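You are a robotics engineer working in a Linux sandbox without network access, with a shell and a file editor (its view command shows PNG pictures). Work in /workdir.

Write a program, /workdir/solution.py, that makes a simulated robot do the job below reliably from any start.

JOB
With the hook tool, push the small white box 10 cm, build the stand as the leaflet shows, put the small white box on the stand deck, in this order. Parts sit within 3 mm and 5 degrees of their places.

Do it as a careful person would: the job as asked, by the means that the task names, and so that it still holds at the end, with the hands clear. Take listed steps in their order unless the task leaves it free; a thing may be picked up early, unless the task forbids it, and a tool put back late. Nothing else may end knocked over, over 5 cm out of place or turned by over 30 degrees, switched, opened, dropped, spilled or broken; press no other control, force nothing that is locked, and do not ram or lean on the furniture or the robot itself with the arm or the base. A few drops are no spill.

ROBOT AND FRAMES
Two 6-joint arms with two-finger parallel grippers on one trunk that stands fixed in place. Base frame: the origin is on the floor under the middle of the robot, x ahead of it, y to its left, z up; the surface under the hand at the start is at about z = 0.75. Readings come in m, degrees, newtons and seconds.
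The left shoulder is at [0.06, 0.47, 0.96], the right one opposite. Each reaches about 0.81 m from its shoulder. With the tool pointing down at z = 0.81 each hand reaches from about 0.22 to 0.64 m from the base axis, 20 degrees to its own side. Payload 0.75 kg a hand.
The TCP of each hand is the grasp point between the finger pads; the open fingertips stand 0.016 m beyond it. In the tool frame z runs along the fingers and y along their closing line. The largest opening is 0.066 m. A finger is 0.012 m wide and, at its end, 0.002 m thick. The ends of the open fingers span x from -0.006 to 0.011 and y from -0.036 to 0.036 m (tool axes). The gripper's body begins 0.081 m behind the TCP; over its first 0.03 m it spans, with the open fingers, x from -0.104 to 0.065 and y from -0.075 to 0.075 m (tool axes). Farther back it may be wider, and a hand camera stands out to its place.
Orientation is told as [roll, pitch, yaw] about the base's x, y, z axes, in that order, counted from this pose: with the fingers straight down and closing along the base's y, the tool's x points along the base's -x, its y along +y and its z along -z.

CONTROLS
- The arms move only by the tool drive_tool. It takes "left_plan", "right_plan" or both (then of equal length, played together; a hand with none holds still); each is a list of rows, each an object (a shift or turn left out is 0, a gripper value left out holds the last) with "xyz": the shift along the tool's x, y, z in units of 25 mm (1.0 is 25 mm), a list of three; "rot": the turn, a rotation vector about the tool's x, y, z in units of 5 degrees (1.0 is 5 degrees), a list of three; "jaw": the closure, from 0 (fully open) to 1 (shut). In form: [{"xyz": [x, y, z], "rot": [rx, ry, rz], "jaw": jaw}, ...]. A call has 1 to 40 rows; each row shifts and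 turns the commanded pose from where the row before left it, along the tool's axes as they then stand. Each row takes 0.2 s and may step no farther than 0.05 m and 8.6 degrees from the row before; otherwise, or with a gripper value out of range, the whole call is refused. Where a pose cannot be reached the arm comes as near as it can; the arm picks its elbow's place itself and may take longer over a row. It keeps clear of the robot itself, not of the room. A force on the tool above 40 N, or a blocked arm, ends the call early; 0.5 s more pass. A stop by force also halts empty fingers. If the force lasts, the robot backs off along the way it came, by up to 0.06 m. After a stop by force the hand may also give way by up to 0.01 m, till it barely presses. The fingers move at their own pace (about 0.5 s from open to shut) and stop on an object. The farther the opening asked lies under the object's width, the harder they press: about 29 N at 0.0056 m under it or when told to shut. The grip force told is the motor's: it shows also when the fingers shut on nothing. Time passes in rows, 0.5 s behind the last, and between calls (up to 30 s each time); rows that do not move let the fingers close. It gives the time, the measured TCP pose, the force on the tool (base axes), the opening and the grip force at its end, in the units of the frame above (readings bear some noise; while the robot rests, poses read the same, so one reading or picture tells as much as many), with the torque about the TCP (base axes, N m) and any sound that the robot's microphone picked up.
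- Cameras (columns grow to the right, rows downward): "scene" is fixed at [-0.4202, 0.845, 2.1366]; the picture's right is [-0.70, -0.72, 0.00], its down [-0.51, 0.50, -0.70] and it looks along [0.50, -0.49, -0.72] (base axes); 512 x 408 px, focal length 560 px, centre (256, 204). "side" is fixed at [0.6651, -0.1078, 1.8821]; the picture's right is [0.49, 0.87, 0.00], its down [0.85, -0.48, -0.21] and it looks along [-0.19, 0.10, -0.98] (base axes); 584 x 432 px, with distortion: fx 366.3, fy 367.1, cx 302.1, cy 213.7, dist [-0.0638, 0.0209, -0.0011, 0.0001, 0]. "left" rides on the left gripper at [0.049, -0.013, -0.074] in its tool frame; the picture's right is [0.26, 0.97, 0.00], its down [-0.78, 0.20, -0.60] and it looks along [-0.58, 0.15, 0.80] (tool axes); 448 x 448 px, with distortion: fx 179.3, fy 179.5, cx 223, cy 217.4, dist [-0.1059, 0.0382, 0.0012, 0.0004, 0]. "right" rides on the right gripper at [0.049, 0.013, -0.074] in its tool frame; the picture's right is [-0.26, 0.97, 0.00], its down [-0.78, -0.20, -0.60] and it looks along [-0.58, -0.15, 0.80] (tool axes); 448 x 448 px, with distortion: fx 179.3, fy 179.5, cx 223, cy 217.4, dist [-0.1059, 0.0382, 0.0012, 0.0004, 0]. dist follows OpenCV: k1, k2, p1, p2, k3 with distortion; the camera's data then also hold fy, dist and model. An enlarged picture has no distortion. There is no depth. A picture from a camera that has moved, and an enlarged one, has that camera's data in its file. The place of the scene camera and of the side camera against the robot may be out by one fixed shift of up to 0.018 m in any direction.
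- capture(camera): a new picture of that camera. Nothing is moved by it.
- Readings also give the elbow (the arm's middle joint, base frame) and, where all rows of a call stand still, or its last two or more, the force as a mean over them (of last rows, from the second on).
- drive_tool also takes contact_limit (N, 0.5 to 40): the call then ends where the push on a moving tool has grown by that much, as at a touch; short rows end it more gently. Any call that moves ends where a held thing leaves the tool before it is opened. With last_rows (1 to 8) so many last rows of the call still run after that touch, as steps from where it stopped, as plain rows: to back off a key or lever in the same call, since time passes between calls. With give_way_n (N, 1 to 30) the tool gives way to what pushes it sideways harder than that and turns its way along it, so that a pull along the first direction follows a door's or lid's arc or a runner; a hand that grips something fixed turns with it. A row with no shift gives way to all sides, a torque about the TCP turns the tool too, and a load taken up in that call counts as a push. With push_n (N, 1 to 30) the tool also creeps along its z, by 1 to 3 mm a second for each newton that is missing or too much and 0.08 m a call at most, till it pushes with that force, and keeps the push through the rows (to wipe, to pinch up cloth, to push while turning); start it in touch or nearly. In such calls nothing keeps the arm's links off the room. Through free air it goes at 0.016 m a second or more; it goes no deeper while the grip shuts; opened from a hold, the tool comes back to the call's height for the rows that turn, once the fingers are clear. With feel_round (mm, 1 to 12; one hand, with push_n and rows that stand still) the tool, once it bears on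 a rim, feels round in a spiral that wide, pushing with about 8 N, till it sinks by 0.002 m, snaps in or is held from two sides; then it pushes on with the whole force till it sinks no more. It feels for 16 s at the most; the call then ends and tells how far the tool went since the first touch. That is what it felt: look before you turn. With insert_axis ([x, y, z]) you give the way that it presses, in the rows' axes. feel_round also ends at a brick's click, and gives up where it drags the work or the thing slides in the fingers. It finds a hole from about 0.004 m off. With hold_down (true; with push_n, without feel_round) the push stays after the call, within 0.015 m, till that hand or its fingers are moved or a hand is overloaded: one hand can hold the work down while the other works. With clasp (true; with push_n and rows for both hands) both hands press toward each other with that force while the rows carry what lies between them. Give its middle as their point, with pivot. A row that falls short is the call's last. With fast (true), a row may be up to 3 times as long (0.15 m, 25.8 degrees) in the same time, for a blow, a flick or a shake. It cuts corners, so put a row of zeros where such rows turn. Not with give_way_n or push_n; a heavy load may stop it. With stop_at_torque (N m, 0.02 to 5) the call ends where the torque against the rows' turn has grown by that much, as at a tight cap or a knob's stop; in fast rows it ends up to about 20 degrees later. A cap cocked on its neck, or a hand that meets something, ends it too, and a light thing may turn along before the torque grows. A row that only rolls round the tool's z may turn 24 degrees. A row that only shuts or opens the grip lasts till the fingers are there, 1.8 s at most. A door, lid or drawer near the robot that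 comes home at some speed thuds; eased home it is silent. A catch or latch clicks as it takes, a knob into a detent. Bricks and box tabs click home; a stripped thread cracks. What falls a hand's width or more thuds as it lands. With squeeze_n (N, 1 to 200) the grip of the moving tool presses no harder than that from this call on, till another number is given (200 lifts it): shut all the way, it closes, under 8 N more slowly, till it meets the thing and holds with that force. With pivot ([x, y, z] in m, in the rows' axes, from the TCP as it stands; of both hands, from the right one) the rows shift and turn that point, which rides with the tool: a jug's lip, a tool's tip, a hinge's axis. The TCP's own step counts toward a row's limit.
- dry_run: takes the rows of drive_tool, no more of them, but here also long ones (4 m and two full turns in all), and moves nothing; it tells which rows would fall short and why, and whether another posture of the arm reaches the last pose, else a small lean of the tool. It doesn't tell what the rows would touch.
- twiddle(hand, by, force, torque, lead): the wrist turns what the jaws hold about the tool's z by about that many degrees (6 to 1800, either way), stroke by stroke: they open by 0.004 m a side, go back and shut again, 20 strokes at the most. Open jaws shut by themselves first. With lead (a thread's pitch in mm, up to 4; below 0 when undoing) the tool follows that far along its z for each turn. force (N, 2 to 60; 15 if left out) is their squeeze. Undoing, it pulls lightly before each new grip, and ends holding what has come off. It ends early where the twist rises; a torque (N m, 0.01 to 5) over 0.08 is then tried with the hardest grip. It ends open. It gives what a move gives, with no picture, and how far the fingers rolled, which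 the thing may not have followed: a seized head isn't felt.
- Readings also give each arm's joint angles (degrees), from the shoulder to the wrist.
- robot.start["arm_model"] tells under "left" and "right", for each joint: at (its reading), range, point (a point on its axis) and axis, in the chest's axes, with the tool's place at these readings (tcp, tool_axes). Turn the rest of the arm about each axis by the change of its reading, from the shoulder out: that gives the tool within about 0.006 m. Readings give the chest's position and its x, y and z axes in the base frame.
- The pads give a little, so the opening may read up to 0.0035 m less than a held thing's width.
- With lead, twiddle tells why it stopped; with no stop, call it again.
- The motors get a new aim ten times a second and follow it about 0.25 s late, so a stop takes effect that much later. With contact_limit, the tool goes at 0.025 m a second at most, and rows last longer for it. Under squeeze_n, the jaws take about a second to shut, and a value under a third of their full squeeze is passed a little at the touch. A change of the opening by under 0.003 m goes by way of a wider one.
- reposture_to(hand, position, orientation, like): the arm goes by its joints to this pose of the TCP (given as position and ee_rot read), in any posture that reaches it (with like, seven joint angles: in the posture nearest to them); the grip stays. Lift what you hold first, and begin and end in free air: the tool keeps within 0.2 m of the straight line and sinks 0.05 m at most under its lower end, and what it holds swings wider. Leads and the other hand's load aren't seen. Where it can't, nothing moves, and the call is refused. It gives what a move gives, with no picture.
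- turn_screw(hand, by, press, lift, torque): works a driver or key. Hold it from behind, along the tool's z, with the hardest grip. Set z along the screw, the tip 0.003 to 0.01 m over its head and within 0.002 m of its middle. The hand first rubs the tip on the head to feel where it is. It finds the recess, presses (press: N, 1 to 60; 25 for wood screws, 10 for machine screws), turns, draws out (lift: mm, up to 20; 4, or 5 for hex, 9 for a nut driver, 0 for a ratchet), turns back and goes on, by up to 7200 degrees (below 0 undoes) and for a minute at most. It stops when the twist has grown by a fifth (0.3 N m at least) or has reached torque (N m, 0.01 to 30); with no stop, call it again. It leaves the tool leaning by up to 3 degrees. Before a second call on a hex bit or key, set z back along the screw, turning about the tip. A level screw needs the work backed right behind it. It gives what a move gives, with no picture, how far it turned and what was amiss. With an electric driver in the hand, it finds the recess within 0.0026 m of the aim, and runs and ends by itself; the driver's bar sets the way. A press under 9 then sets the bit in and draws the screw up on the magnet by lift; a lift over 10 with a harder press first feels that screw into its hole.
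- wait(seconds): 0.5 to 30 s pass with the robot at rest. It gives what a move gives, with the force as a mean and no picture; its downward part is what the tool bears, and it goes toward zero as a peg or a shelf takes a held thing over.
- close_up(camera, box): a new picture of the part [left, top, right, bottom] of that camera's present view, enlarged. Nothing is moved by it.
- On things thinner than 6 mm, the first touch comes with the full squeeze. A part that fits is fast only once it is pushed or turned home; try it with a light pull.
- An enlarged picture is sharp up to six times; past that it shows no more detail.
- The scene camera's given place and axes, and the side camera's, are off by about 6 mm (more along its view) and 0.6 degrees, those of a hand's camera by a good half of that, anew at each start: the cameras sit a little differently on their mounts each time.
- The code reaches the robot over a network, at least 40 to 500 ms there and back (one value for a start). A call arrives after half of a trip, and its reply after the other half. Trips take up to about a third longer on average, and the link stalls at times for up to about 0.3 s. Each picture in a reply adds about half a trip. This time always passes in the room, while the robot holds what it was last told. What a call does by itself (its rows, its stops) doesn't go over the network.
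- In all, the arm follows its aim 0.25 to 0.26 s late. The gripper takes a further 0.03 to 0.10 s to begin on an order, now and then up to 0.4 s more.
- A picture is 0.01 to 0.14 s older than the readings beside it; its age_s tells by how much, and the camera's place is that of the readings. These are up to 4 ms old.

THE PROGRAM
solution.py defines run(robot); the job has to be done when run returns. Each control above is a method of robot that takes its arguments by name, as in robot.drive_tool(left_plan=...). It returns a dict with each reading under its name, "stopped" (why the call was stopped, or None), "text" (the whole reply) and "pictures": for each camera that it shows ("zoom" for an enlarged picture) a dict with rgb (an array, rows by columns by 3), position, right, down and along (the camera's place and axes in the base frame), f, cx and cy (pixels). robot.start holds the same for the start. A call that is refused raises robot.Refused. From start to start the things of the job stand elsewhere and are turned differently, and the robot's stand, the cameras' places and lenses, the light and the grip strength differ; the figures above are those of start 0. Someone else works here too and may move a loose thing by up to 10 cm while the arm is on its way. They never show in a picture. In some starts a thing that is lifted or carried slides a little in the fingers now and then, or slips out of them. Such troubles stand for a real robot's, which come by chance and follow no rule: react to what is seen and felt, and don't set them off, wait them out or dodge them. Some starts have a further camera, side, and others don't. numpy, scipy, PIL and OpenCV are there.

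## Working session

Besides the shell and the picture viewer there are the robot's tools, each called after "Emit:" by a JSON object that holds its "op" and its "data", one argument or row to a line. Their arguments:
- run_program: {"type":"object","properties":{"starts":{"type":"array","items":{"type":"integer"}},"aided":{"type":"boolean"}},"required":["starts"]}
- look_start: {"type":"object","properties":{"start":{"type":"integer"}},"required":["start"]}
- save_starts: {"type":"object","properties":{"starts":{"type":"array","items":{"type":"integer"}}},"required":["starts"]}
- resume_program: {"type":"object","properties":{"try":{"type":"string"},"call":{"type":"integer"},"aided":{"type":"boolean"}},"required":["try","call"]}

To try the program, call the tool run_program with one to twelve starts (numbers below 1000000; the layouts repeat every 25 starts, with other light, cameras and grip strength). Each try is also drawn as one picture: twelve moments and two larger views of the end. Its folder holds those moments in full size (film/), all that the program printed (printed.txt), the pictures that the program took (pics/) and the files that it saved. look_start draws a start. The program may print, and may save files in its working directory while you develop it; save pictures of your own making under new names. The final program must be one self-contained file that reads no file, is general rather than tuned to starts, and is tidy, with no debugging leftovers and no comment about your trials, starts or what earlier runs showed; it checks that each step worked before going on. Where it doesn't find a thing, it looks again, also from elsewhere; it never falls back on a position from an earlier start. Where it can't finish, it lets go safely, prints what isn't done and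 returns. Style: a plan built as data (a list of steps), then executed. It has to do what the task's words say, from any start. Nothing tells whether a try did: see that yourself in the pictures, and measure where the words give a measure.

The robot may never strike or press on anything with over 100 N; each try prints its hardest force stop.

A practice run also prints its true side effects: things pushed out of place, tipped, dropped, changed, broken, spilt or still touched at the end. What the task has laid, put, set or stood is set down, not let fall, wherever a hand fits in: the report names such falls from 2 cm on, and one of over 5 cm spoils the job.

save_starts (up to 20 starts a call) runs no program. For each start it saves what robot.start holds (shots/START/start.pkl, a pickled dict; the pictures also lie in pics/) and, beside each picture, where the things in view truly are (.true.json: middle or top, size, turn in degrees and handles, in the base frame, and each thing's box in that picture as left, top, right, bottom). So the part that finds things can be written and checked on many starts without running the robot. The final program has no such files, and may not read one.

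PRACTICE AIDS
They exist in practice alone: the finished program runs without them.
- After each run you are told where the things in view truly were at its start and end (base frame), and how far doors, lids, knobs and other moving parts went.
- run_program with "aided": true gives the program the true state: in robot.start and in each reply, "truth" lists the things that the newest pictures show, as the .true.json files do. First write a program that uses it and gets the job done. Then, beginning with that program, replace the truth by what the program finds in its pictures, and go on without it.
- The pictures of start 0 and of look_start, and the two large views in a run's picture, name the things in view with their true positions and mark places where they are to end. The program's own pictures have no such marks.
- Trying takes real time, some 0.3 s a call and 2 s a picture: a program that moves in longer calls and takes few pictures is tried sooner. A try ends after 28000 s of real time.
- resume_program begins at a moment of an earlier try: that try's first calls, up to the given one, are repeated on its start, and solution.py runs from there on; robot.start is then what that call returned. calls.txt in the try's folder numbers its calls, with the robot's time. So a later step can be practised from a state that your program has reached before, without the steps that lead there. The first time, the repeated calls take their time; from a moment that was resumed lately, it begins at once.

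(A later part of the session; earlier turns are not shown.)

```bash
cd /workdir && cat src/10_geometry* src/20_solids* src/30_pictures*
```

```text
"""Push the white box with the hook, build the stand of the leaflet and put the box on it.

Things are found by fitting solid models to the pictures of the hand cameras. The same pictures
calibrate the arms, so all poses below are true ones in the base frame, as 4 x 4 matrices.
"""
import contextlib
import copy
import functools
import itertools
import re
from dataclasses import dataclass, replace

import cv2
import numpy as np
from scipy.spatial.transform import Rotation

DEG = np.pi / 180
TABLE = 0.75
X, Y, Z = np.eye(3)


class Failed(Exception):
    """An action did not have its effect."""


# ---------------------------------------------------------------- geometry

def pose(position=(0, 0, 0), axes=None):
    frame = np.eye(4)
    frame[:3, 3] = position
    if axes is not None:
        frame[:3, :3] = axes
    return frame


def turn(vector):
    """The rotation matrix of a rotation vector."""
    return cv2.Rodrigues(np.array(vector, float))[0]


def turn_vector(axes):
    return Rotation.from_matrix(axes[:3, :3]).as_rotvec()


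def inverse(frame):
    return np.linalg.inv(frame)


def place(frame, points):
    return np.asarray(points) @ frame[:3, :3].T + frame[:3, 3]


def twist(six):
    return pose(six[:3], turn(six[3:]))


def untwist(frame):
    return np.r_[frame[:3, 3], turn_vector(frame)]


def flat(x, y, yaw=0.0, z=TABLE):
    return pose((x, y, z), turn(yaw * Z))


def spin(angle):
    return pose(axes=turn(angle * Z))


def shifted(frame, shift):
    return pose(shift) @ frame


def turned(frame, vector, pivot):
    return pose(pivot, turn(vector)) @ pose(-np.asarray(pivot)) @ frame


def between(a, b, share):
    axes = turn(share * turn_vector(b[:3, :3] @ a[:3, :3].T)) @ a[:3, :3]
    return pose(a[:3, 3] + share * (b[:3, 3] - a[:3, 3]), axes)


def length(vectors):
    return np.linalg.norm(vectors, axis=-1)


def unit(vectors):
    return vectors / np.maximum(length(vectors), 1e-12)[..., None]


def bearing(vector):
    return np.arctan2(vector[1], vector[0])


def heading(angle):
    return np.array([np.cos(angle), np.sin(angle), 0.0])


def wrap(angle, period=2 * np.pi):
    return (angle + period / 2) % period - period / 2


def angle_between(a, b):
    return np.arccos(np.clip(unit(a) @ unit(b), -1, 1))


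def swing(a, b):
    """The smallest rotation vector that takes direction a to direction b."""
    return unit(np.cross(a, b) + 1e-10 * X) * angle_between(a, b)


def solve(residuals, start, scales):
    """Robust least squares with a unit prior on each unknown; one step for each outlier scale."""
    x = np.array(start, float)
    for scale in scales:
        r, weight = residuals(x)
        slope = np.array([residuals(x + 1e-4 * d)[0] - r for d in np.eye(len(x))]).T / 1e-4
        weighted = slope.T * (weight / (1 + (r / scale) ** 2) ** 2)
        x = x - np.linalg.solve(weighted @ slope + np.eye(len(x)), weighted @ r + x)
    return x


# ---------------------------------------------------------------- solids
# A shape is a list of solids. A solid tells its outline as seen from an eye, which rays it stops
# and how far points are from it. An outline is an array with a row for each sample: point,
# tangent, outward direction and contrast. A contrast weighs the log colour inside against that
# outside; EITHER stands for any change of colour.

LIGHT = (1 / 3, 1 / 3, 1 / 3)
DARK = (-1 / 3, -1 / 3, -1 / 3)
EITHER = (0, 0, 0)
YELLOW = (0.6, 0.4, -1)
NOT_YELLOW = (-0.6, -0.4, 1)
HUES = {"red": (1, -1.1, 0.1), "green": (-0.8, 1, -0.2), "blue": (-0.7, -0.3, 1)}


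def samples(points, *columns):
    return np.hstack([points] + [np.broadcast_to(column, points.shape) for column in columns])


def line(a, b, outward, contrast):
    count = int(np.clip(length(b - a) / 0.0015, 2, 30))
    return samples(a + np.outer((np.arange(count) + 0.5) / count, b - a), unit(b - a), outward, contrast)


def circle(centre, axes, radius, contrast):
    angles = np.arange(24) * 15 * DEG
    outward = np.outer(np.cos(angles), axes[:, 0]) + np.outer(np.sin(angles), axes[:, 1])
    return samples(centre + radius * outward, np.cross(axes[:, 2], outward), outward, contrast)


class Hull:
    """A convex solid with six faces. Edges no higher than floor are left out of its outline."""

    def __init__(self, corners, contrast=None, creases=None, floor=-1.0):
        self.corners = np.array(corners, float)
        self.contrasts = (None, contrast, creases)
        index = np.arange(8).reshape(2, 2, 2)
        faces = [index.take(side, axis).ravel() for axis in range(3) for side in (0, 1)]
        quads = self.corners[np.array(faces)]
        normals = unit(np.cross(quads[:, 3] - quads[:, 0], quads[:, 2] - quads[:, 1]))
        outward = ((quads.mean(1) - self.corners.mean(0)) * normals).sum(1)
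        self.normals = normals * np.sign(outward)[:, None]
        self.offsets = (quads.mean(1) * self.normals).sum(1)
        self.edges = []
        for i, j in itertools.combinations(range(6), 2):
            ends = self.corners[np.intersect1d(faces[i], faces[j])]
            if len(ends) and ends[:, 2].max() > floor:
                self.edges.append((i, j, ends))

    def outline(self, eye):
        seen = (self.normals @ eye > self.offsets).astype(int)
        return [line(*ends, self.normals[i] + self.normals[j], self.contrasts[seen[i] + seen[j]])
                for i, j, ends in self.edges if self.contrasts[seen[i] + seen[j]]]

    def stops(self, points, rays):
        rate = rays @ self.normals.T + 1e-12
        share = (self.offsets - 3e-4 - points @ self.normals.T) / rate
        return np.where(rate < 0, share, 0).max(1) < np.where(rate > 0, share, 1).min(1)

    def distance(self, points):
        beyond = points @ self.normals.T - self.offsets
        return length(np.maximum(beyond, 0)) + np.minimum(beyond.max(-1), 0)

    def balls(self):
        low, high = self.corners.min(0) + 0.003, self.corners.max(0) - 0.003
        steps = [np.linspace(a, b, 2 + int((b - a) / 0.02)) for a, b in zip(low, high)]
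        return list(itertools.product(*steps, [0.003]))


def block(low, high, *looks, **more):
    return Hull(list(itertools.product(*zip(low, high))), *looks, **more)


class Rod:
    """A cylinder from a to b, with the contrasts of its sides and of its rims at a and b."""

    def __init__(self, a, b, radius, sides=None, rim_a=None, rim_b=None):
        self.a, self.b, self.radius = np.array(a, float), np.array(b, float), radius
        self.axes, self.span = turn(swing(Z, self.b - self.a)), length(self.b - self.a)
        self.sides, self.rims = sides, ((self.a, rim_a), (self.b, rim_b))

    def outline(self, eye):
        lines = [circle(end, self.axes, self.radius, rim) for end, rim in self.rims if rim]
        toward = ((eye - self.a) @ self.axes)[:2]
        if self.sides and length(toward) > 1.5 * self.radius:
            for sign in (-1, 1):
                out = self.axes @ heading(bearing(toward) + sign * np.arccos(self.radius / length(toward)))
                lines.append(line(self.a + self.radius * out, self.b + self.radius * out, out, self.sides))
        return lines

    def stops(self, points, rays):
        points, rays = (points - self.a) @ self.axes, rays @ self.axes + 1e-12
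        rate = (rays[:, :2] ** 2).sum(1)
        nearest = -(points[:, :2] * rays[:, :2]).sum(1) / rate
        excess = ((points[:, :2] ** 2).sum(1) - (self.radius - 2e-4) ** 2) / rate
        half = np.sqrt(np.maximum(nearest ** 2 - excess, 0))
        ends = np.array([-points[:, 2], self.span - points[:, 2]]) / rays[:, 2]
        return np.maximum(nearest - half, ends.min(0)).clip(1e-3) < np.minimum(nearest + half, ends.max(0)).clip(max=1)

    def distance(self, points):
        points = (points - self.a) @ self.axes
        beyond = np.stack([length(points[..., :2]) - self.radius,
                           abs(points[..., 2] - self.span / 2) - self.span / 2], -1)
        return length(np.maximum(beyond, 0)) + np.minimum(beyond.max(-1), 0)

    def balls(self):
        inset = min(self.radius, self.span / 2) * self.axes[:, 2]
        centres = np.linspace(self.a + inset, self.b - inset, 1 + int(self.span / self.radius))
        return [(*centre, self.radius) for centre in centres]


def upright(at, low, high, radius, *looks, **more):
    return Rod((*at, low), (*at, high), radius, *looks, **more)


class Ball:
    def __init__(self, centre, radius, contrast=None):
        self.centre, self.radius, self.contrast = np.array(centre, float), radius, contrast

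    def outline(self, eye):
        toward = eye - self.centre
        sine = min(self.radius / length(toward), 1)
        rim = (self.centre + sine ** 2 * toward, turn(swing(Z, toward)), self.radius * np.sqrt(1 - sine ** 2))
        return [circle(*rim, self.contrast)] if self.contrast else []

    def stops(self, points, rays):
        share = (((self.centre - points) * rays).sum(1) / (rays ** 2).sum(1)).clip(0, 1)
        return self.distance(points + share[:, None] * rays) < -2e-4

    def distance(self, points):
        return length(points - self.centre) - self.radius

    def balls(self):
        return [(*self.centre, self.radius)]


class Balls:
    """Many balls, each a row of centre and radius, that are only in the way."""

    def __init__(self, rows):
        self.rows = rows

    def stops(self, points, rays):
        share = (((self.rows[:, None, :3] - points) * rays).sum(2) / (rays ** 2).sum(1)).clip(0, 1)
        return (length(points + share[..., None] * rays - self.rows[:, None, :3]) < self.rows[:, 3:]).any(0)

    def distance(self, points):
        return (length(points[..., None, :] - self.rows[:, :3]) - self.rows[:, 3]).min(-1)

    def balls(self):
        return self.rows


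class Print:
    """A polygon printed on a solid."""

    def __init__(self, corners, contrast):
        self.corners = np.array(corners, float)
        self.lines = [line(a, b, (a + b) / 2 - self.corners.mean(0), contrast)
                      for a, b in zip(self.corners, np.roll(self.corners, 1, 0))]

    def outline(self, eye):
        return self.lines

    def stops(self, points, rays):
        return np.zeros(len(points), bool)

    def distance(self, points):
        return np.full(points.shape[:-1], np.inf)

    def balls(self):
        return []


def hidden(points, eye, bodies):
    """Which points are hidden from the eye by the bodies, each a shape with its pose."""
    result = np.zeros(len(points), bool)
    for shape, frame in bodies:
        local = place(inverse(frame), points)
        rays = place(inverse(frame), eye) - local
        for solid in shape:
            result |= solid.stops(local, rays)
    return result


def distance(points, shape, frame):
    local = place(inverse(frame), points)
    return np.min([solid.distance(local) for solid in shape], 0)


@functools.lru_cache(64)
def balls_of(*solids):
    return np.array([ball for solid in solids for ball in solid.balls()])


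def cover(shape, frame):
    """Centres and radii of balls that stand for a shape."""
    balls = balls_of(*shape)
    return np.c_[place(frame, balls[:, :3]), balls[:, 3]]


def gaps_to(balls, bodies):
    """The gap from each set of balls to each body, as far as it is under 5 cm."""
    gaps = np.full((len(bodies), *balls.shape[:-1]), 0.05)
    for row, body in zip(gaps, bodies):
        own = cover(*body)
        middle = own[:, :3].mean(0)
        near = length(balls[..., :3] - middle) - balls[..., 3] < (length(own[:, :3] - middle) + own[:, 3]).max() + 0.05
        row[near] = np.minimum(0.05, distance(balls[near][:, :3], *body) - balls[near][:, 3])
    return gaps.min(-1).T


def surround(shape, frame, margin):
    """Points round a shape, a margin away from it."""
    balls = cover(shape, frame)
    return np.vstack([balls[:, :3] + np.outer(balls[:, 3] + margin, way) for way in (X, Y, -X, -Y)])


# ---------------------------------------------------------------- fitting shapes to pictures

class Picture:
    """A picture without distortion, the pose of its camera and the bodies that block its view."""

    def __init__(self, shot, camera, blinds=()):
        self.rgb = shot["rgb"]
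        self.smooth = cv2.GaussianBlur(self.rgb.astype(np.float32), (0, 0), 0.7)
        self.focus, self.middle = shot["f"], np.array([shot["cx"], shot["cy"]]) - 0.5
        self.camera, self.blinds = camera, list(blinds)

    @property
    def eye(self):
        return self.camera[:3, 3]

    def pixels(self, points):
        local = (points - self.eye) @ self.camera[:3, :3]
        return local[..., :2] / np.maximum(local[..., 2:], 1e-3) * self.focus + self.middle

    def shows(self, points, bodies=()):
        pixels = self.pixels(points)
        inside = ((pixels > 2) & (pixels < np.array(self.rgb.shape[1::-1]) - 3)).all(-1)
        return inside & ~hidden(points, self.eye, self.blinds + list(bodies))

    def colours(self, pixels):
        grid = np.clip(pixels, -1e4, 1e4).astype(np.float32).reshape(len(pixels), -1, 2)
        colours = cv2.remap(self.smooth, grid, None, cv2.INTER_LINEAR, borderMode=cv2.BORDER_REPLICATE)
        return colours.reshape(*pixels.shape[:-1], 3)

    def outline(self, shape, frame):
        """The outline of a shape: points in its frame, and their pixels, normals and contrasts."""
        eye = place(inverse(frame), self.eye)
        rows = np.vstack([part for solid in shape for part in solid.outline(eye)])
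        rows = rows[~hidden(rows[:, :3], eye, [(shape, pose())])]
        pixels = self.pixels(place(frame, rows[:, :3]))
        along, out = (self.pixels(place(frame, rows[:, :3] + 1e-4 * rows[:, k:k + 3])) - pixels for k in (3, 6))
        normals = unit(along[:, ::-1] * (1, -1))
        return rows[:, :3], pixels, normals * np.sign((normals * out).sum(1))[:, None], rows[:, 9:]

    def edges(self, pixels, normals, contrasts, reach):
        """The best edge within reach of each outline sample, and how clear it is (0 to 1)."""
        steps = np.arange(-int(reach) - 3, int(reach) + 4)
        across = pixels[:, None] + steps[:, None] * normals[:, None]
        along = (normals[:, ::-1] * (1, -1))[:, None]
        profile = np.mean([self.colours(across + side * along) for side in (-1.5, 0, 1.5)], 0)
        drop = np.log(profile[:, :-2] + 12) - np.log(profile[:, 2:] + 12)
        signed = contrasts.any(1)[:, None]
        response = np.where(signed, (drop * contrasts[:, None]).sum(2), length(drop) / 1.7)
        inner = response[:, 2:-2]
        peaks = (inner >= response[:, 1:-3]) & (inner >= response[:, 3:-1])
        score = peaks * np.minimum(inner, 0.25 + 0.2 * inner) * np.exp(-0.5 * (steps[3:-3] / reach) ** 2)
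        window = score.argmax(1)[:, None] + np.arange(5)
        slope = length(profile[:, :-2] - profile[:, 2:]) * (response > 0)
        mass = np.take_along_axis(slope, window, 1) ** 2 + 1e-9
        offset = (mass * steps[1:-1][window]).sum(1) / mass.sum(1)
        strength = np.take_along_axis(response, window, 1)[:, 2] * (score.max(1) > 0)
        return pixels + offset[:, None] * normals, np.clip((strength - 0.025) / 0.08, 0, 1)


@dataclass
class Fit:
    pose: np.ndarray
    quality: float = 0.0
    shown: float = 0.0
    hits: int = 0


def fit(shape, guess, doubt, pictures, reach=0.004, about=None, bodies=()):
    """Move a shape from a guess till its outline lies on the edges in the pictures.

    doubt holds the guess's deviations along and round the axes of the frame about (the shape's
    own if left out); edges are sought reach metres wide. The quality is the share of the visible
    outline that ends on an edge.
    """
    about = guess if about is None else about
    doubt, local = np.array(doubt, float), inverse(about) @ guess
    x, result = np.zeros(6), Fit(guess)

    def residuals(y):
        frame = about @ twist(y * doubt) @ local
        gaps = [((picture.pixels(place(frame, points)) - edge) * normals).sum(1) / width
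                for picture, points, normals, width, edge, _ in matches]
        return np.concatenate(gaps), 4 * np.concatenate([match[-1] for match in matches])

    for share in (1, 0.8, 0.6, 0.4, 0.2, 0, 0):
        matches, result.shown = [], 0
        for picture in pictures:
            outline = picture.outline(shape, result.pose)
            shown = picture.shows(place(result.pose, outline[0]), bodies)
            points, pixels, normals, contrasts = (column[shown] for column in outline)
            result.shown = max(result.shown, shown.sum() / max(len(shown), 1))
            if len(points) > 10:
                scale = picture.focus / np.median(length(place(result.pose, points) - picture.eye))
                width = 2.5 * np.clip(reach * scale / 2.5, 1, 20) ** share
                matches.append((picture, points, normals, width, *picture.edges(pixels, normals, contrasts, width)))
        if not matches:
            return Fit(guess)
        x = solve(residuals, x, (0.7, 0.4, 0.25))
        result.pose = about @ twist(x * doubt) @ local
    gaps, weights = residuals(x)
    result.hits = np.sum((abs(gaps) < 0.5) & (weights > 0.8))
    result.quality = result.hits / len(gaps)
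    return result


def refit(shape, guess, doubt, picture, about, bodies=(), tries=13):
    """Fit a shape roughly, then finely; while that turns out poorly, start again beside the guess."""
    steps = [step for step in np.diag(doubt) / 2 if step @ ([1] * 3 + [0.04] * 3) > 0.0018]
    best = Fit(guess)
    for step in ([np.zeros(6)] + [sign * step for step in steps for sign in (1, -1)])[:tries]:
        found = Fit(about @ twist(step) @ inverse(about) @ guess)
        for reach in (0.006, 0.002):
            found = fit(shape, found.pose, doubt, [picture], reach, found.pose @ inverse(guess) @ about, bodies)
        if found.quality > best.quality + 0.04:
            best = found
        if best.quality > 0.8:
            break
    return best
```

```bash
cd /workdir && cat src/40_shapes* src/45_seek* src/50_arm*
```

```text
# ---------------------------------------------------------------- shapes
# Each frame lies in the middle of the thing's underside; the hook's is where its two axes meet.

SOCKETS = [(x, y) for x in (-0.052, 0.052) for y in (-0.038, 0.038)]
PINS = {"red": (-0.074, 0.05), "green": (0.074, 0.05), "blue": (0.074, -0.05)}
POST_BODIES = {"red": 0.045, "green": 0.032, "blue": 0.02}
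SOCKET_TOP, SPIGOT, SHOULDER, LEG_TOP = 0.028, 0.014, 0.0685, 0.076
DECK_TOP, PIN_TOP, HANDLE = 0.008, 0.019, np.array([0, 0.057, 0.032])
BOX_SIDE, PIPE = 0.068, 0.0195
SQUARE = np.array([(-1, -1), (-1, 1), (1, 1), (1, -1)])
HOOK_MARKS = np.array([(0.137, 0, 0), (0, 0.1255, 0)])


def post_shape(colour):
    body = POST_BODIES[colour]
    return [upright((0, 0), 0, body, 0.008, HUES[colour], HUES[colour], EITHER),
            upright((0, 0), body, body + 0.005, 0.0024, DARK), Ball((0, 0, body + 0.013), 0.008, EITHER)]


def hook_shape():
    angles = np.linspace(-50, 50, 6) * DEG
    arc = (PIPE + 2e-4) * np.c_[0 * angles, np.sin(angles), np.cos(angles)]
    mark = np.vstack([arc - 0.017 * X, arc[::-1] + 0.017 * X])
    return [Rod(0.07 * X, 0.44 * X, PIPE, LIGHT, None, EITHER), Rod(0.07 * Y, 0.19 * Y, PIPE, LIGHT, None, EITHER),
            Rod(0.025 * X, 0.07 * X, 0.023), Rod(0.025 * Y, 0.07 * Y, 0.023), Ball((0.012, 0.012, 0), 0.025),
            Print(mark + HOOK_MARKS[0], DARK), Print(mark[:, [1, 0, 2]] + HOOK_MARKS[1], DARK)]


def leaflet_shape():
    """The sheet with its three boldest drawings, and the block that it leans on."""
    sheet = turn(60 * DEG * X).T / 1000
    drawings = [([(-198.4, 190), (-163.8, 216.4), (-106.9, 191.7), (-138.8, 165.3)], DARK),
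                ([(2.2, 210.8), (34.8, 234.8), (95, 210.8), (63.4, 185.7)], YELLOW),
                (SQUARE * (46, 33.2) + (149.2, 63.6), YELLOW)]
    corners = np.array(list(itertools.product((-210, 210), (0, 301), (-3, 0))))
    return ([Hull(corners @ sheet), block((-0.2, 0.1, 0), (0.2, 0.19, 0.12))]
            + [Print(np.array(polygon) @ sheet[:2], contrast) for polygon, contrast in drawings])


def wedges(opening, back, front, *looks):
    """A piece of both fingers between two cross sections, each given as z, x span and y span."""
    return [Hull([(x, side * (opening / 2 + y), z) for z, xs, ys in (back, front) for x in xs for y in ys],
                 *looks, floor=back[0]) for side in (-1, 1)]


def finger_blinds(opening):
    """What the fingers hide from their camera, with a margin."""
    knuckle = (-0.022, (-0.0165, 0.0165), (0.0025, 0.02))
    return (wedges(opening, knuckle, (0.017, (-0.003, 0.0087), (-0.0008, 0.0025)))
            + wedges(opening, (-0.085, (-0.036, 0.017), (0.007, 0.045)), knuckle)
            + wedges(opening, (-0.055, (0, 0.023), (0.006, 0.036)), (-0.033, (0, 0.021), (0.005, 0.028)))
            + [block((-0.11, -0.08, -0.12), (0.025, 0.08, -0.07))])


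BASE = ([block((-0.08, -0.06, 0), (0.08, 0.06, 0.0114), DARK, floor=0)]
        + [upright(at, 0.0114, SOCKET_TOP, 0.011, EITHER, None, LIGHT) for at in SOCKETS]
        + [upright(at, SOCKET_TOP - 1e-4, SOCKET_TOP, 0.006, rim_b=DARK) for at in SOCKETS])
LEG = [upright((0, 0), 0, 0.002, 0.0046, None, EITHER), upright((0, 0), 0.002, SPIGOT, 0.006, EITHER, EITHER),
       upright((0, 0), SPIGOT, SHOULDER, 0.009, EITHER, EITHER, EITHER),
       upright((0, 0), SHOULDER, 0.0745, 0.004, EITHER, EITHER), upright((0, 0), 0.0745, LEG_TOP, 0.0028, rim_b=EITHER)]
DECK = ([block((-0.086, -0.062, 0), (0.086, 0.062, DECK_TOP), YELLOW, EITHER),
         block((-0.025, 0.052, DECK_TOP), (0.025, 0.062, HANDLE[2]), EITHER, EITHER, floor=DECK_TOP)]
        + [upright(at, DECK_TOP - 1e-4, DECK_TOP, 0.0044, rim_b=DARK) for at in SOCKETS]
        + [upright(at, DECK_TOP, PIN_TOP, 0.0028, NOT_YELLOW, NOT_YELLOW, EITHER) for at in PINS.values()])
BOX = ([block((-BOX_SIDE / 2, -BOX_SIDE / 2, 0), (BOX_SIDE / 2, BOX_SIDE / 2, BOX_SIDE), EITHER, EITHER, floor=0),
        Print(np.c_[0.017 * SQUARE, [BOX_SIDE] * 4], DARK)]
       + [Print(np.c_[[BOX_SIDE / 2] * 4, 0.017 * SQUARE + (0, BOX_SIDE / 2)] @ turn(k * 90 * DEG * Z), DARK)
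          for k in range(4)])
HOOK = hook_shape()
TRAY = ([block((-0.105, -0.12, 0), (0.105, 0.12, 0.004)), Print(np.c_[SQUARE * (0.1035, 0.118), [0.013] * 4], DARK)]
        + [block((x - 0.002, -0.12, 0), (x + 0.002, 0.12, 0.012)) for x in (-0.103, 0.103)]
        + [block((-0.105, y - 0.002, 0), (0.105, y + 0.002, 0.012)) for y in (-0.118, 0.118)])
LEG_TRAY = TRAY + [upright(at, 0.004, 0.02, 0.0105) for at in SQUARE * (0.052, 0.055)]
STAND = [block((-0.086, -0.062, 0), (0.086, 0.062, 0.155))]
LEAFLET = leaflet_shape()


# ---------------------------------------------------------------- seeking shapes in pictures

def edge_maps(picture, zoom):
    """For a contrast, maps of how clear an edge lies near each pixel, one for each of 16 normals."""
    logs = np.log(cv2.resize(picture.smooth, None, fx=zoom, fy=zoom, interpolation=cv2.INTER_AREA) + 12)
    slopes = np.array([cv2.Sobel(logs, -1, 1, 0), cv2.Sobel(logs, -1, 0, 1)]) / 4
    angles = np.arange(16) * np.pi / 8
    drops = -np.tensordot(np.c_[np.cos(angles), np.sin(angles)].astype(np.float32), slopes, 1)
    rows, columns = np.indices(logs.shape[:2])
    pixels = (np.c_[columns.ravel(), rows.ravel()] + 0.5) / zoom - 0.5
    ahead = place(picture.camera, 0.2 * np.c_[(pixels - picture.middle) / picture.focus, [1] * len(pixels)])
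    blind = ~picture.shows(ahead).reshape(rows.shape)

    @functools.cache
    def maps(contrast):
        response = drops @ np.float32(contrast) if any(contrast) else length(drops) / 1.7
        clear = np.clip((response - 0.7 * abs(np.roll(response, 4, 0)) - 0.025) / 0.08, 0, 1)
        near = np.array([cv2.blur(cv2.dilate(layer, np.ones((3, 3))), (3, 3)) for layer in clear])
        near[:, blind] = 0.3
        return np.pad(near, ((0, 0), (1, 1), (1, 1)), constant_values=0.3)

    return maps


def guesses(shape, stances, picture, middle, span, count):
    """The poses on the table, within span of a point, at which a shape's outline best meets edges.

    Each stance is a pose in which the shape can rest, with the order of its symmetry about the vertical.
    """
    balls = cover(shape, pose())[:, :3]
    centre = (balls.min(0) + balls.max(0)) / 2
    radius = length(balls - centre).max()
    step = np.clip(radius / 16, 0.0025, 0.01)
    zoom = min(1, 2.5 * length(middle - picture.eye) / (step * picture.focus))
    maps, ranked = edge_maps(picture, zoom), []
    tiles = int(np.ceil(span / (24 * step)))
    width = 2 * span / tiles
    steps = np.arange(-width / 2, width / 2, step)
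    shifts = np.array(list(itertools.product(steps, steps, [0])))
    offsets = (np.arange(tiles) + 0.5) * width - span
    for (stance, fold), x, y in itertools.product(stances, offsets, offsets):
        for yaw in np.linspace(0, 2 * np.pi / fold, 1 + int(4 * radius / step / fold), endpoint=False):
            frame = flat(middle[0] + x, middle[1] + y, yaw) @ shifted(stance, -place(stance, centre) * (1, 1, 0))
            outline = picture.outline(shape, frame)
            points, _, normals, contrasts = (column[::1 + len(column) // 90] for column in outline)
            sectors = np.round(bearing(normals.T) * 8 / np.pi).astype(int) % 16
            pixels = ((picture.pixels(place(frame, points)[:, None] + shifts) + 0.5) * zoom + 1).astype(int)
            scores = np.zeros(len(shifts))
            for contrast, sector, (columns, rows) in zip(contrasts, sectors, pixels.transpose(0, 2, 1)):
                layer = maps(tuple(contrast))[sector]
                scores += layer.take(np.ravel_multi_index((rows, columns), layer.shape, "clip")) / len(points)
            ranked.append((scores.max(), shifted(frame, shifts[scores.argmax()])))
    kept = []
    for _, frame in sorted(ranked, key=lambda entry: -entry[0]):
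        if len(kept) < count and all(length(place(frame, balls) - place(other, balls)).max() > 4 * step for other in kept):
            kept.append(frame)
    return kept


# ---------------------------------------------------------------- the arms

UPPER_ARM, FOREARM, HAND = np.array([0.06, 0, 0.3]), 0.3, 0.1998
DOWN = np.diag([-1.0, 1.0, -1.0])
WIDEST = 0.066
JOINT_RANGE = np.array([[-150, -60, 26, -150, 16, -168], [150, 68, 165, 150, 120, 168]]) * DEG
STIFFNESS = np.array([43, 265, 227, 10, 37, 10])
FRICTION = np.array([[-0.12, -0.39, -0.62, -0.2, -0.2, -0.2], [0.12, 0.3, -0.08, 0.2, 0.1, 0.2]]) * DEG
SLACK = 0.08 * DEG
SAG_PER_REACH = np.array([[0, -4.15, 0, 0, 0, 0], [0, -1.18, 0, 0, 0, 0]]) * DEG
FINGER_BALLS = np.array([(x, y, z, radius) for xs, y, z, radius in [
    ((0, 6), 1.5, 14, 2), ((-2, 6), 3.5, 7, 3), ((-4, 7), 5, 0, 4), ((-6, 8), 8, -10, 5.5),
    ((-8, 8), 11, -22, 8), ((-10, 10), 17, -40, 12), ((-12, 4), 24, -62, 17)] for x in xs]) / 1000
BODY_BALLS = np.array([(x, y, -100, 21) for x in (-18, 18) for y in (-56, -28, 0, 28, 56)]
                      + [(x, y, -100, 22) for x in (-84, -55) for y in (-15, 15)]
                      + [(56, -12, -90, 26), (56, 12, -90, 26), (-55, 0, -135, 42), (0, 0, -140, 48)]) / 1000


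def attitude(yaw, tilt=0.0, roll=0.0):
    """Tool axes with the fingers tilted from straight down toward yaw, then rolled sideways."""
    return turn(yaw * Z) @ turn(roll * X) @ turn(-tilt * Y) @ DOWN


def eased(count):
    """Shares of a way, one for each row, that start and end softly."""
    return (1 - np.cos(np.pi * np.arange(1, count + 1) / count)) / 2


class Link:
    """The robot, its latest readings and whether a part was last heard to click home rather than come loose."""

    def __init__(self, robot):
        self.robot, self.readings, self.clicked = robot, dict(robot.start), False

    def call(self, control, **arguments):
        try:
            reply = getattr(self.robot, control)(**arguments)
        except self.robot.Refused as refusal:
            raise Failed(f"{control} was refused: {refusal}") from refusal
        self.readings.update(reply)
        for sound in re.findall(r"snap|click|pop", str(reply.get("heard"))):
            self.clicked = sound != "pop"
        return reply


class Arm:
    """One arm. True joint angles are those read plus offsets; aim is the pose last commanded."""

    def __init__(self, link, side):
        self.link, self.side = link, side
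        self.sign = 1 if side == "left" else -1
        self.shoulder = np.array([0.06, 0.47 * self.sign, 0.96])
        self.lens = link.robot.start["pictures"][side]
        axes = Rotation.from_matrix(np.array([self.lens[key] for key in ("right", "down", "along")]).T).as_matrix()
        self.nominal_mount = self.mount = inverse(self.reading) @ pose(self.lens["position"], axes)
        self.offsets, self.lean, self.trim = np.zeros(6), np.zeros(6), np.zeros(3)
        self.aim = self.reading
        self.load, self.grip, self.hold = None, None, None

    def read(self, name):
        return self.link.readings[f"{self.side}_{name}"]

    @property
    def reading(self):
        return pose(self.read("position"), Rotation.from_euler("xyz", self.read("ee_rot"), True).as_matrix() @ DOWN)

    @property
    def joints(self):
        return self.backward(self.reading) + self.offsets

    @property
    def tool(self):
        return self.forward(self.joints)

    @property
    def opening(self):
        return self.read("grip_width")

    @property
    def holds(self):
        return self.load is not None and abs(self.opening - self.grip.width) < 0.006

    def links(self, joints):
        """The elbow, the wrist and the tool's pose."""
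        waist = turn(joints[0] * Z)
        forearm = waist @ turn((joints[1] + joints[2]) * Y)
        elbow = self.shoulder + waist @ turn(joints[1] * Y) @ UPPER_ARM
        wrist = elbow + FOREARM * forearm[:, 2]
        axes = forearm @ turn(joints[3] * Z) @ turn(joints[4] * Y) @ turn(joints[5] * Z)
        return elbow, wrist, pose(wrist + HAND * axes[:, 2], axes)

    def forward(self, joints):
        return self.links(joints)[2]

    def backward(self, tool):
        """The joint angles for a pose of the tool; beyond reach, those of the outstretched arm."""
        wrist = tool[:3, 3] - HAND * tool[:3, 2] - self.shoulder
        span, upper, crook = length(wrist), length(UPPER_ARM), np.arctan2(UPPER_ARM[0], UPPER_ARM[2])
        lift = np.arccos(np.clip((upper ** 2 + span ** 2 - FOREARM ** 2) / (2 * upper * span), -1, 1))
        bend = np.arccos(np.clip((span ** 2 - upper ** 2 - FOREARM ** 2) / (2 * upper * FOREARM), -1, 1))
        arm = bearing(wrist), np.arccos(wrist[2] / span) - lift - crook, bend + crook
        rest = (turn(arm[0] * Z) @ turn((arm[1] + arm[2]) * Y)).T @ tool[:3, :3]
        return np.r_[arm, bearing(rest[:, 2]), np.arccos(min(rest[2, 2], 1)), np.arctan2(rest[2, 1], -rest[2, 0])]

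    def leeway(self, tool):
        """How far the joints stay from the ends of their range at a pose; below zero it is out of reach."""
        read = self.backward(tool) - self.offsets
        return min((read - JOINT_RANGE[0]).min(), (JOINT_RANGE[1] - read).min())

    def raised(self, joints, height):
        """Joint angles with the tool lifted to a height, and drawn in where the arm is too short for that."""
        _, wrist, tool = self.links(joints)
        lift = (height - tool[2, 3]) * Z
        if lift[2] <= 0:
            return joints
        wrist = wrist + lift - self.shoulder
        excess = max(0, length(wrist[:2]) - np.sqrt(0.59 ** 2 - wrist[2] ** 2))
        return np.clip(self.backward(shifted(tool, lift - excess * heading(bearing(wrist)))), *JOINT_RANGE)

    def balls(self, joints, opening=None):
        """Centres and radii of balls that cover the hand and the arm."""
        finger = FINGER_BALLS + (0, (self.opening if opening is None else opening) / 2, 0, 0)
        hand = np.vstack([finger, finger * (1, -1, 1, 1), BODY_BALLS])
        elbow, wrist, tool = self.links(joints)
        arm = np.linspace(wrist, elbow, 6)
        return np.vstack([np.c_[place(tool, hand[:, :3]), hand[:, 3]], np.c_[arm, [0.045] * len(arm)]])

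    def lag(self, joints):
        """How far each motor has to aim beyond its joint, against sag and friction, for the way that it leans."""
        reach = length((place(self.forward(joints), -HAND / 2 * Z) - self.shoulder)[:2])
        falling, rising = FRICTION + reach * SAG_PER_REACH
        return (rising + falling + self.lean * (rising - falling)) / 2

    def strain(self, force, point):
        """How far each motor has to aim beyond its joint for the tool to exert a force at a point."""
        joints = self.joints
        local = place(inverse(self.forward(joints)), point)
        levers = np.array([place(self.forward(joints + 1e-6 * d), local) - point for d in np.eye(6)]) / 1e-6
        return levers @ force / STIFFNESS

    def rows(self, path, strain=0.0):
        """The rows that lead the joints along a path; the first takes up the friction."""
        rows, before = [], self.joints
        self.lean = (path[min(2, len(path) - 1)] - before) / SLACK
        for joints in [before, *path]:
            self.lean = np.clip(self.lean + (joints - before) / SLACK * (len(path) > 1), -1, 1)
            rows += self.rows_to(shifted(self.forward(joints - self.offsets + self.lag(joints) + strain), self.trim))
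            before = joints
        return rows

    def rows_to(self, aim):
        start, way = self.aim, untwist(inverse(self.aim) @ aim)
        count, rows = 1 + int(max(length(way[:3]) / 0.048, length(way[3:]) / (8.4 * DEG))), []
        for index in range(count):
            goal = between(start, aim, (index + 1) / count)
            step, self.aim = untwist(inverse(self.aim) @ goal), goal
            rows.append({"xyz": (step[:3] / 0.025).tolist(), "rot": (step[3:] / (5 * DEG)).tolist()})
        return rows

    def drive(self, rows, **options):
        for first in range(0, len(rows), 40):
            self.heed(self.link.call("drive_tool", **{f"{self.side}_plan": rows[first:first + 40]}, **options))

    def heed(self, reply):
        """After a move that was cut short, aim at where the arm has got to."""
        if reply["stopped"] or "out of reach" in reply["text"]:
            self.aim = self.reading
            self.command()
            raise Failed(f"the {self.side} arm was stopped ({reply['stopped'] or 'out of reach'})")

    def follow(self, path, rests=0):
        """Lead the joints along a path. Friction alone can trip the force stop of an outstretched arm; it then goes on."""
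        for last in (False, False, False, True):
            try:
                return self.drive(self.rows(path) + [{}] * rests)
            except Failed:
                if last or self.joints[2] > 48 * DEG:
                    raise
                path = path[length(path - self.joints).argmin():]

    def glide(self, goal, pace=0.01):
        """Move the tool straight to a pose, with steps of about pace."""
        start = self.tool
        way = untwist(inverse(start) @ goal)
        count = 2 + int(max(length(way[:3]), 0.2 * length(way[3:])) / pace)
        path = [between(start, goal, share) for share in eased(count)]
        if min(map(self.leeway, path)) < -8 * DEG:
            raise Failed(f"the {self.side} arm can't reach that far")
        self.follow([self.backward(tool) for tool in path], rests=1)

    def rise(self, height, pace=0.01):
        self.glide(self.forward(self.raised(self.joints, self.tool[2, 3] + height)), pace)

    def nudge(self, goal):
        """Make a small move as an absolute command, which is finer than rows, and let the arm come to rest."""
        rows = self.rows([self.backward(goal)])
        if not self.anchor():
            self.drive(rows)
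        self.link.call("wait", seconds=0.5)

    def settle(self, goal, tolerance, points=((0, 0, 0),)):
        """Take out what friction and load have left of the way to a pose, as judged at points of the tool."""
        for attempt in range(5):
            self.nudge(goal)
            misses = place(goal, points) - place(self.tool, points)
            worst, miss = length(misses * (1, 1, 0.5)).max(), misses.mean(0)
            if worst < tolerance + 0.0001 * attempt:
                return
            self.trim = np.clip(self.trim + 0.8 * miss - 0.6 * miss.clip(-0.0008, 0.0008), -0.01, 0.01)
        if worst > tolerance + 0.002:
            raise Failed(f"the {self.side} hand doesn't get to its place")

    def open_to(self, opening):
        self.drive([{"jaw": float(np.clip(1 - opening / WIDEST, 0, 1))}, {}])

    def shut(self, squeeze):
        self.drive([{"jaw": 1.0}] + [{}] * 4, squeeze_n=squeeze)

    def press(self, goal, force, point):
        """Aim at a pose, and so far beyond it that a point of the tool bears down with a force."""
        self.drive(self.rows([self.backward(goal)], self.strain(-force * Z, point)) + [{}])

    def command(self):
        """Command the present aim as an absolute pose; returns the reply, or None if that is refused."""
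        angles = Rotation.from_matrix(self.aim[:3, :3] @ DOWN).as_euler("xyz", True)
        with contextlib.suppress(Failed):
            return self.link.call("reposture_to", hand=self.side, position=self.aim[:3, 3].tolist(),
                                  orientation=angles.tolist(), like=list(self.read("joint angles")))

    def anchor(self):
        """Command the present aim anew, since rows only add to it; tells whether that was possible."""
        reply = self.command()
        if reply:
            self.heed(reply)
        return bool(reply)

    def picture(self, points):
        """An enlarged picture of the place of some points."""
        tool, lens = self.tool, self.lens
        local = place(inverse(tool @ self.mount), points)
        slopes = (local[:, :2] / np.maximum(local[:, 2:], 0.01)).clip(-1.5, 1.5)
        spread = (slopes ** 2).sum(1, keepdims=True)
        bent = slopes * (1 + lens["dist"][0] * spread + lens["dist"][1] * spread ** 2)
        size = min(lens["rgb"].shape[:2])
        pixels = (bent * lens["f"] + (lens["cx"], lens["cy"])).clip(0, size)
        half = np.clip(np.ptp(pixels, axis=0).max() / 2 + 6, size / 9, size / 2)
        middle = np.clip((pixels.min(0) + pixels.max(0)) / 2, half, size - half)
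        box = [int(edge) for edge in np.r_[middle - half, middle + half]]
        shot = self.link.call("close_up", camera=self.side, box=box)["pictures"]["zoom"]
        return Picture(shot, tool @ self.mount, [(finger_blinds(self.opening), tool)])
```

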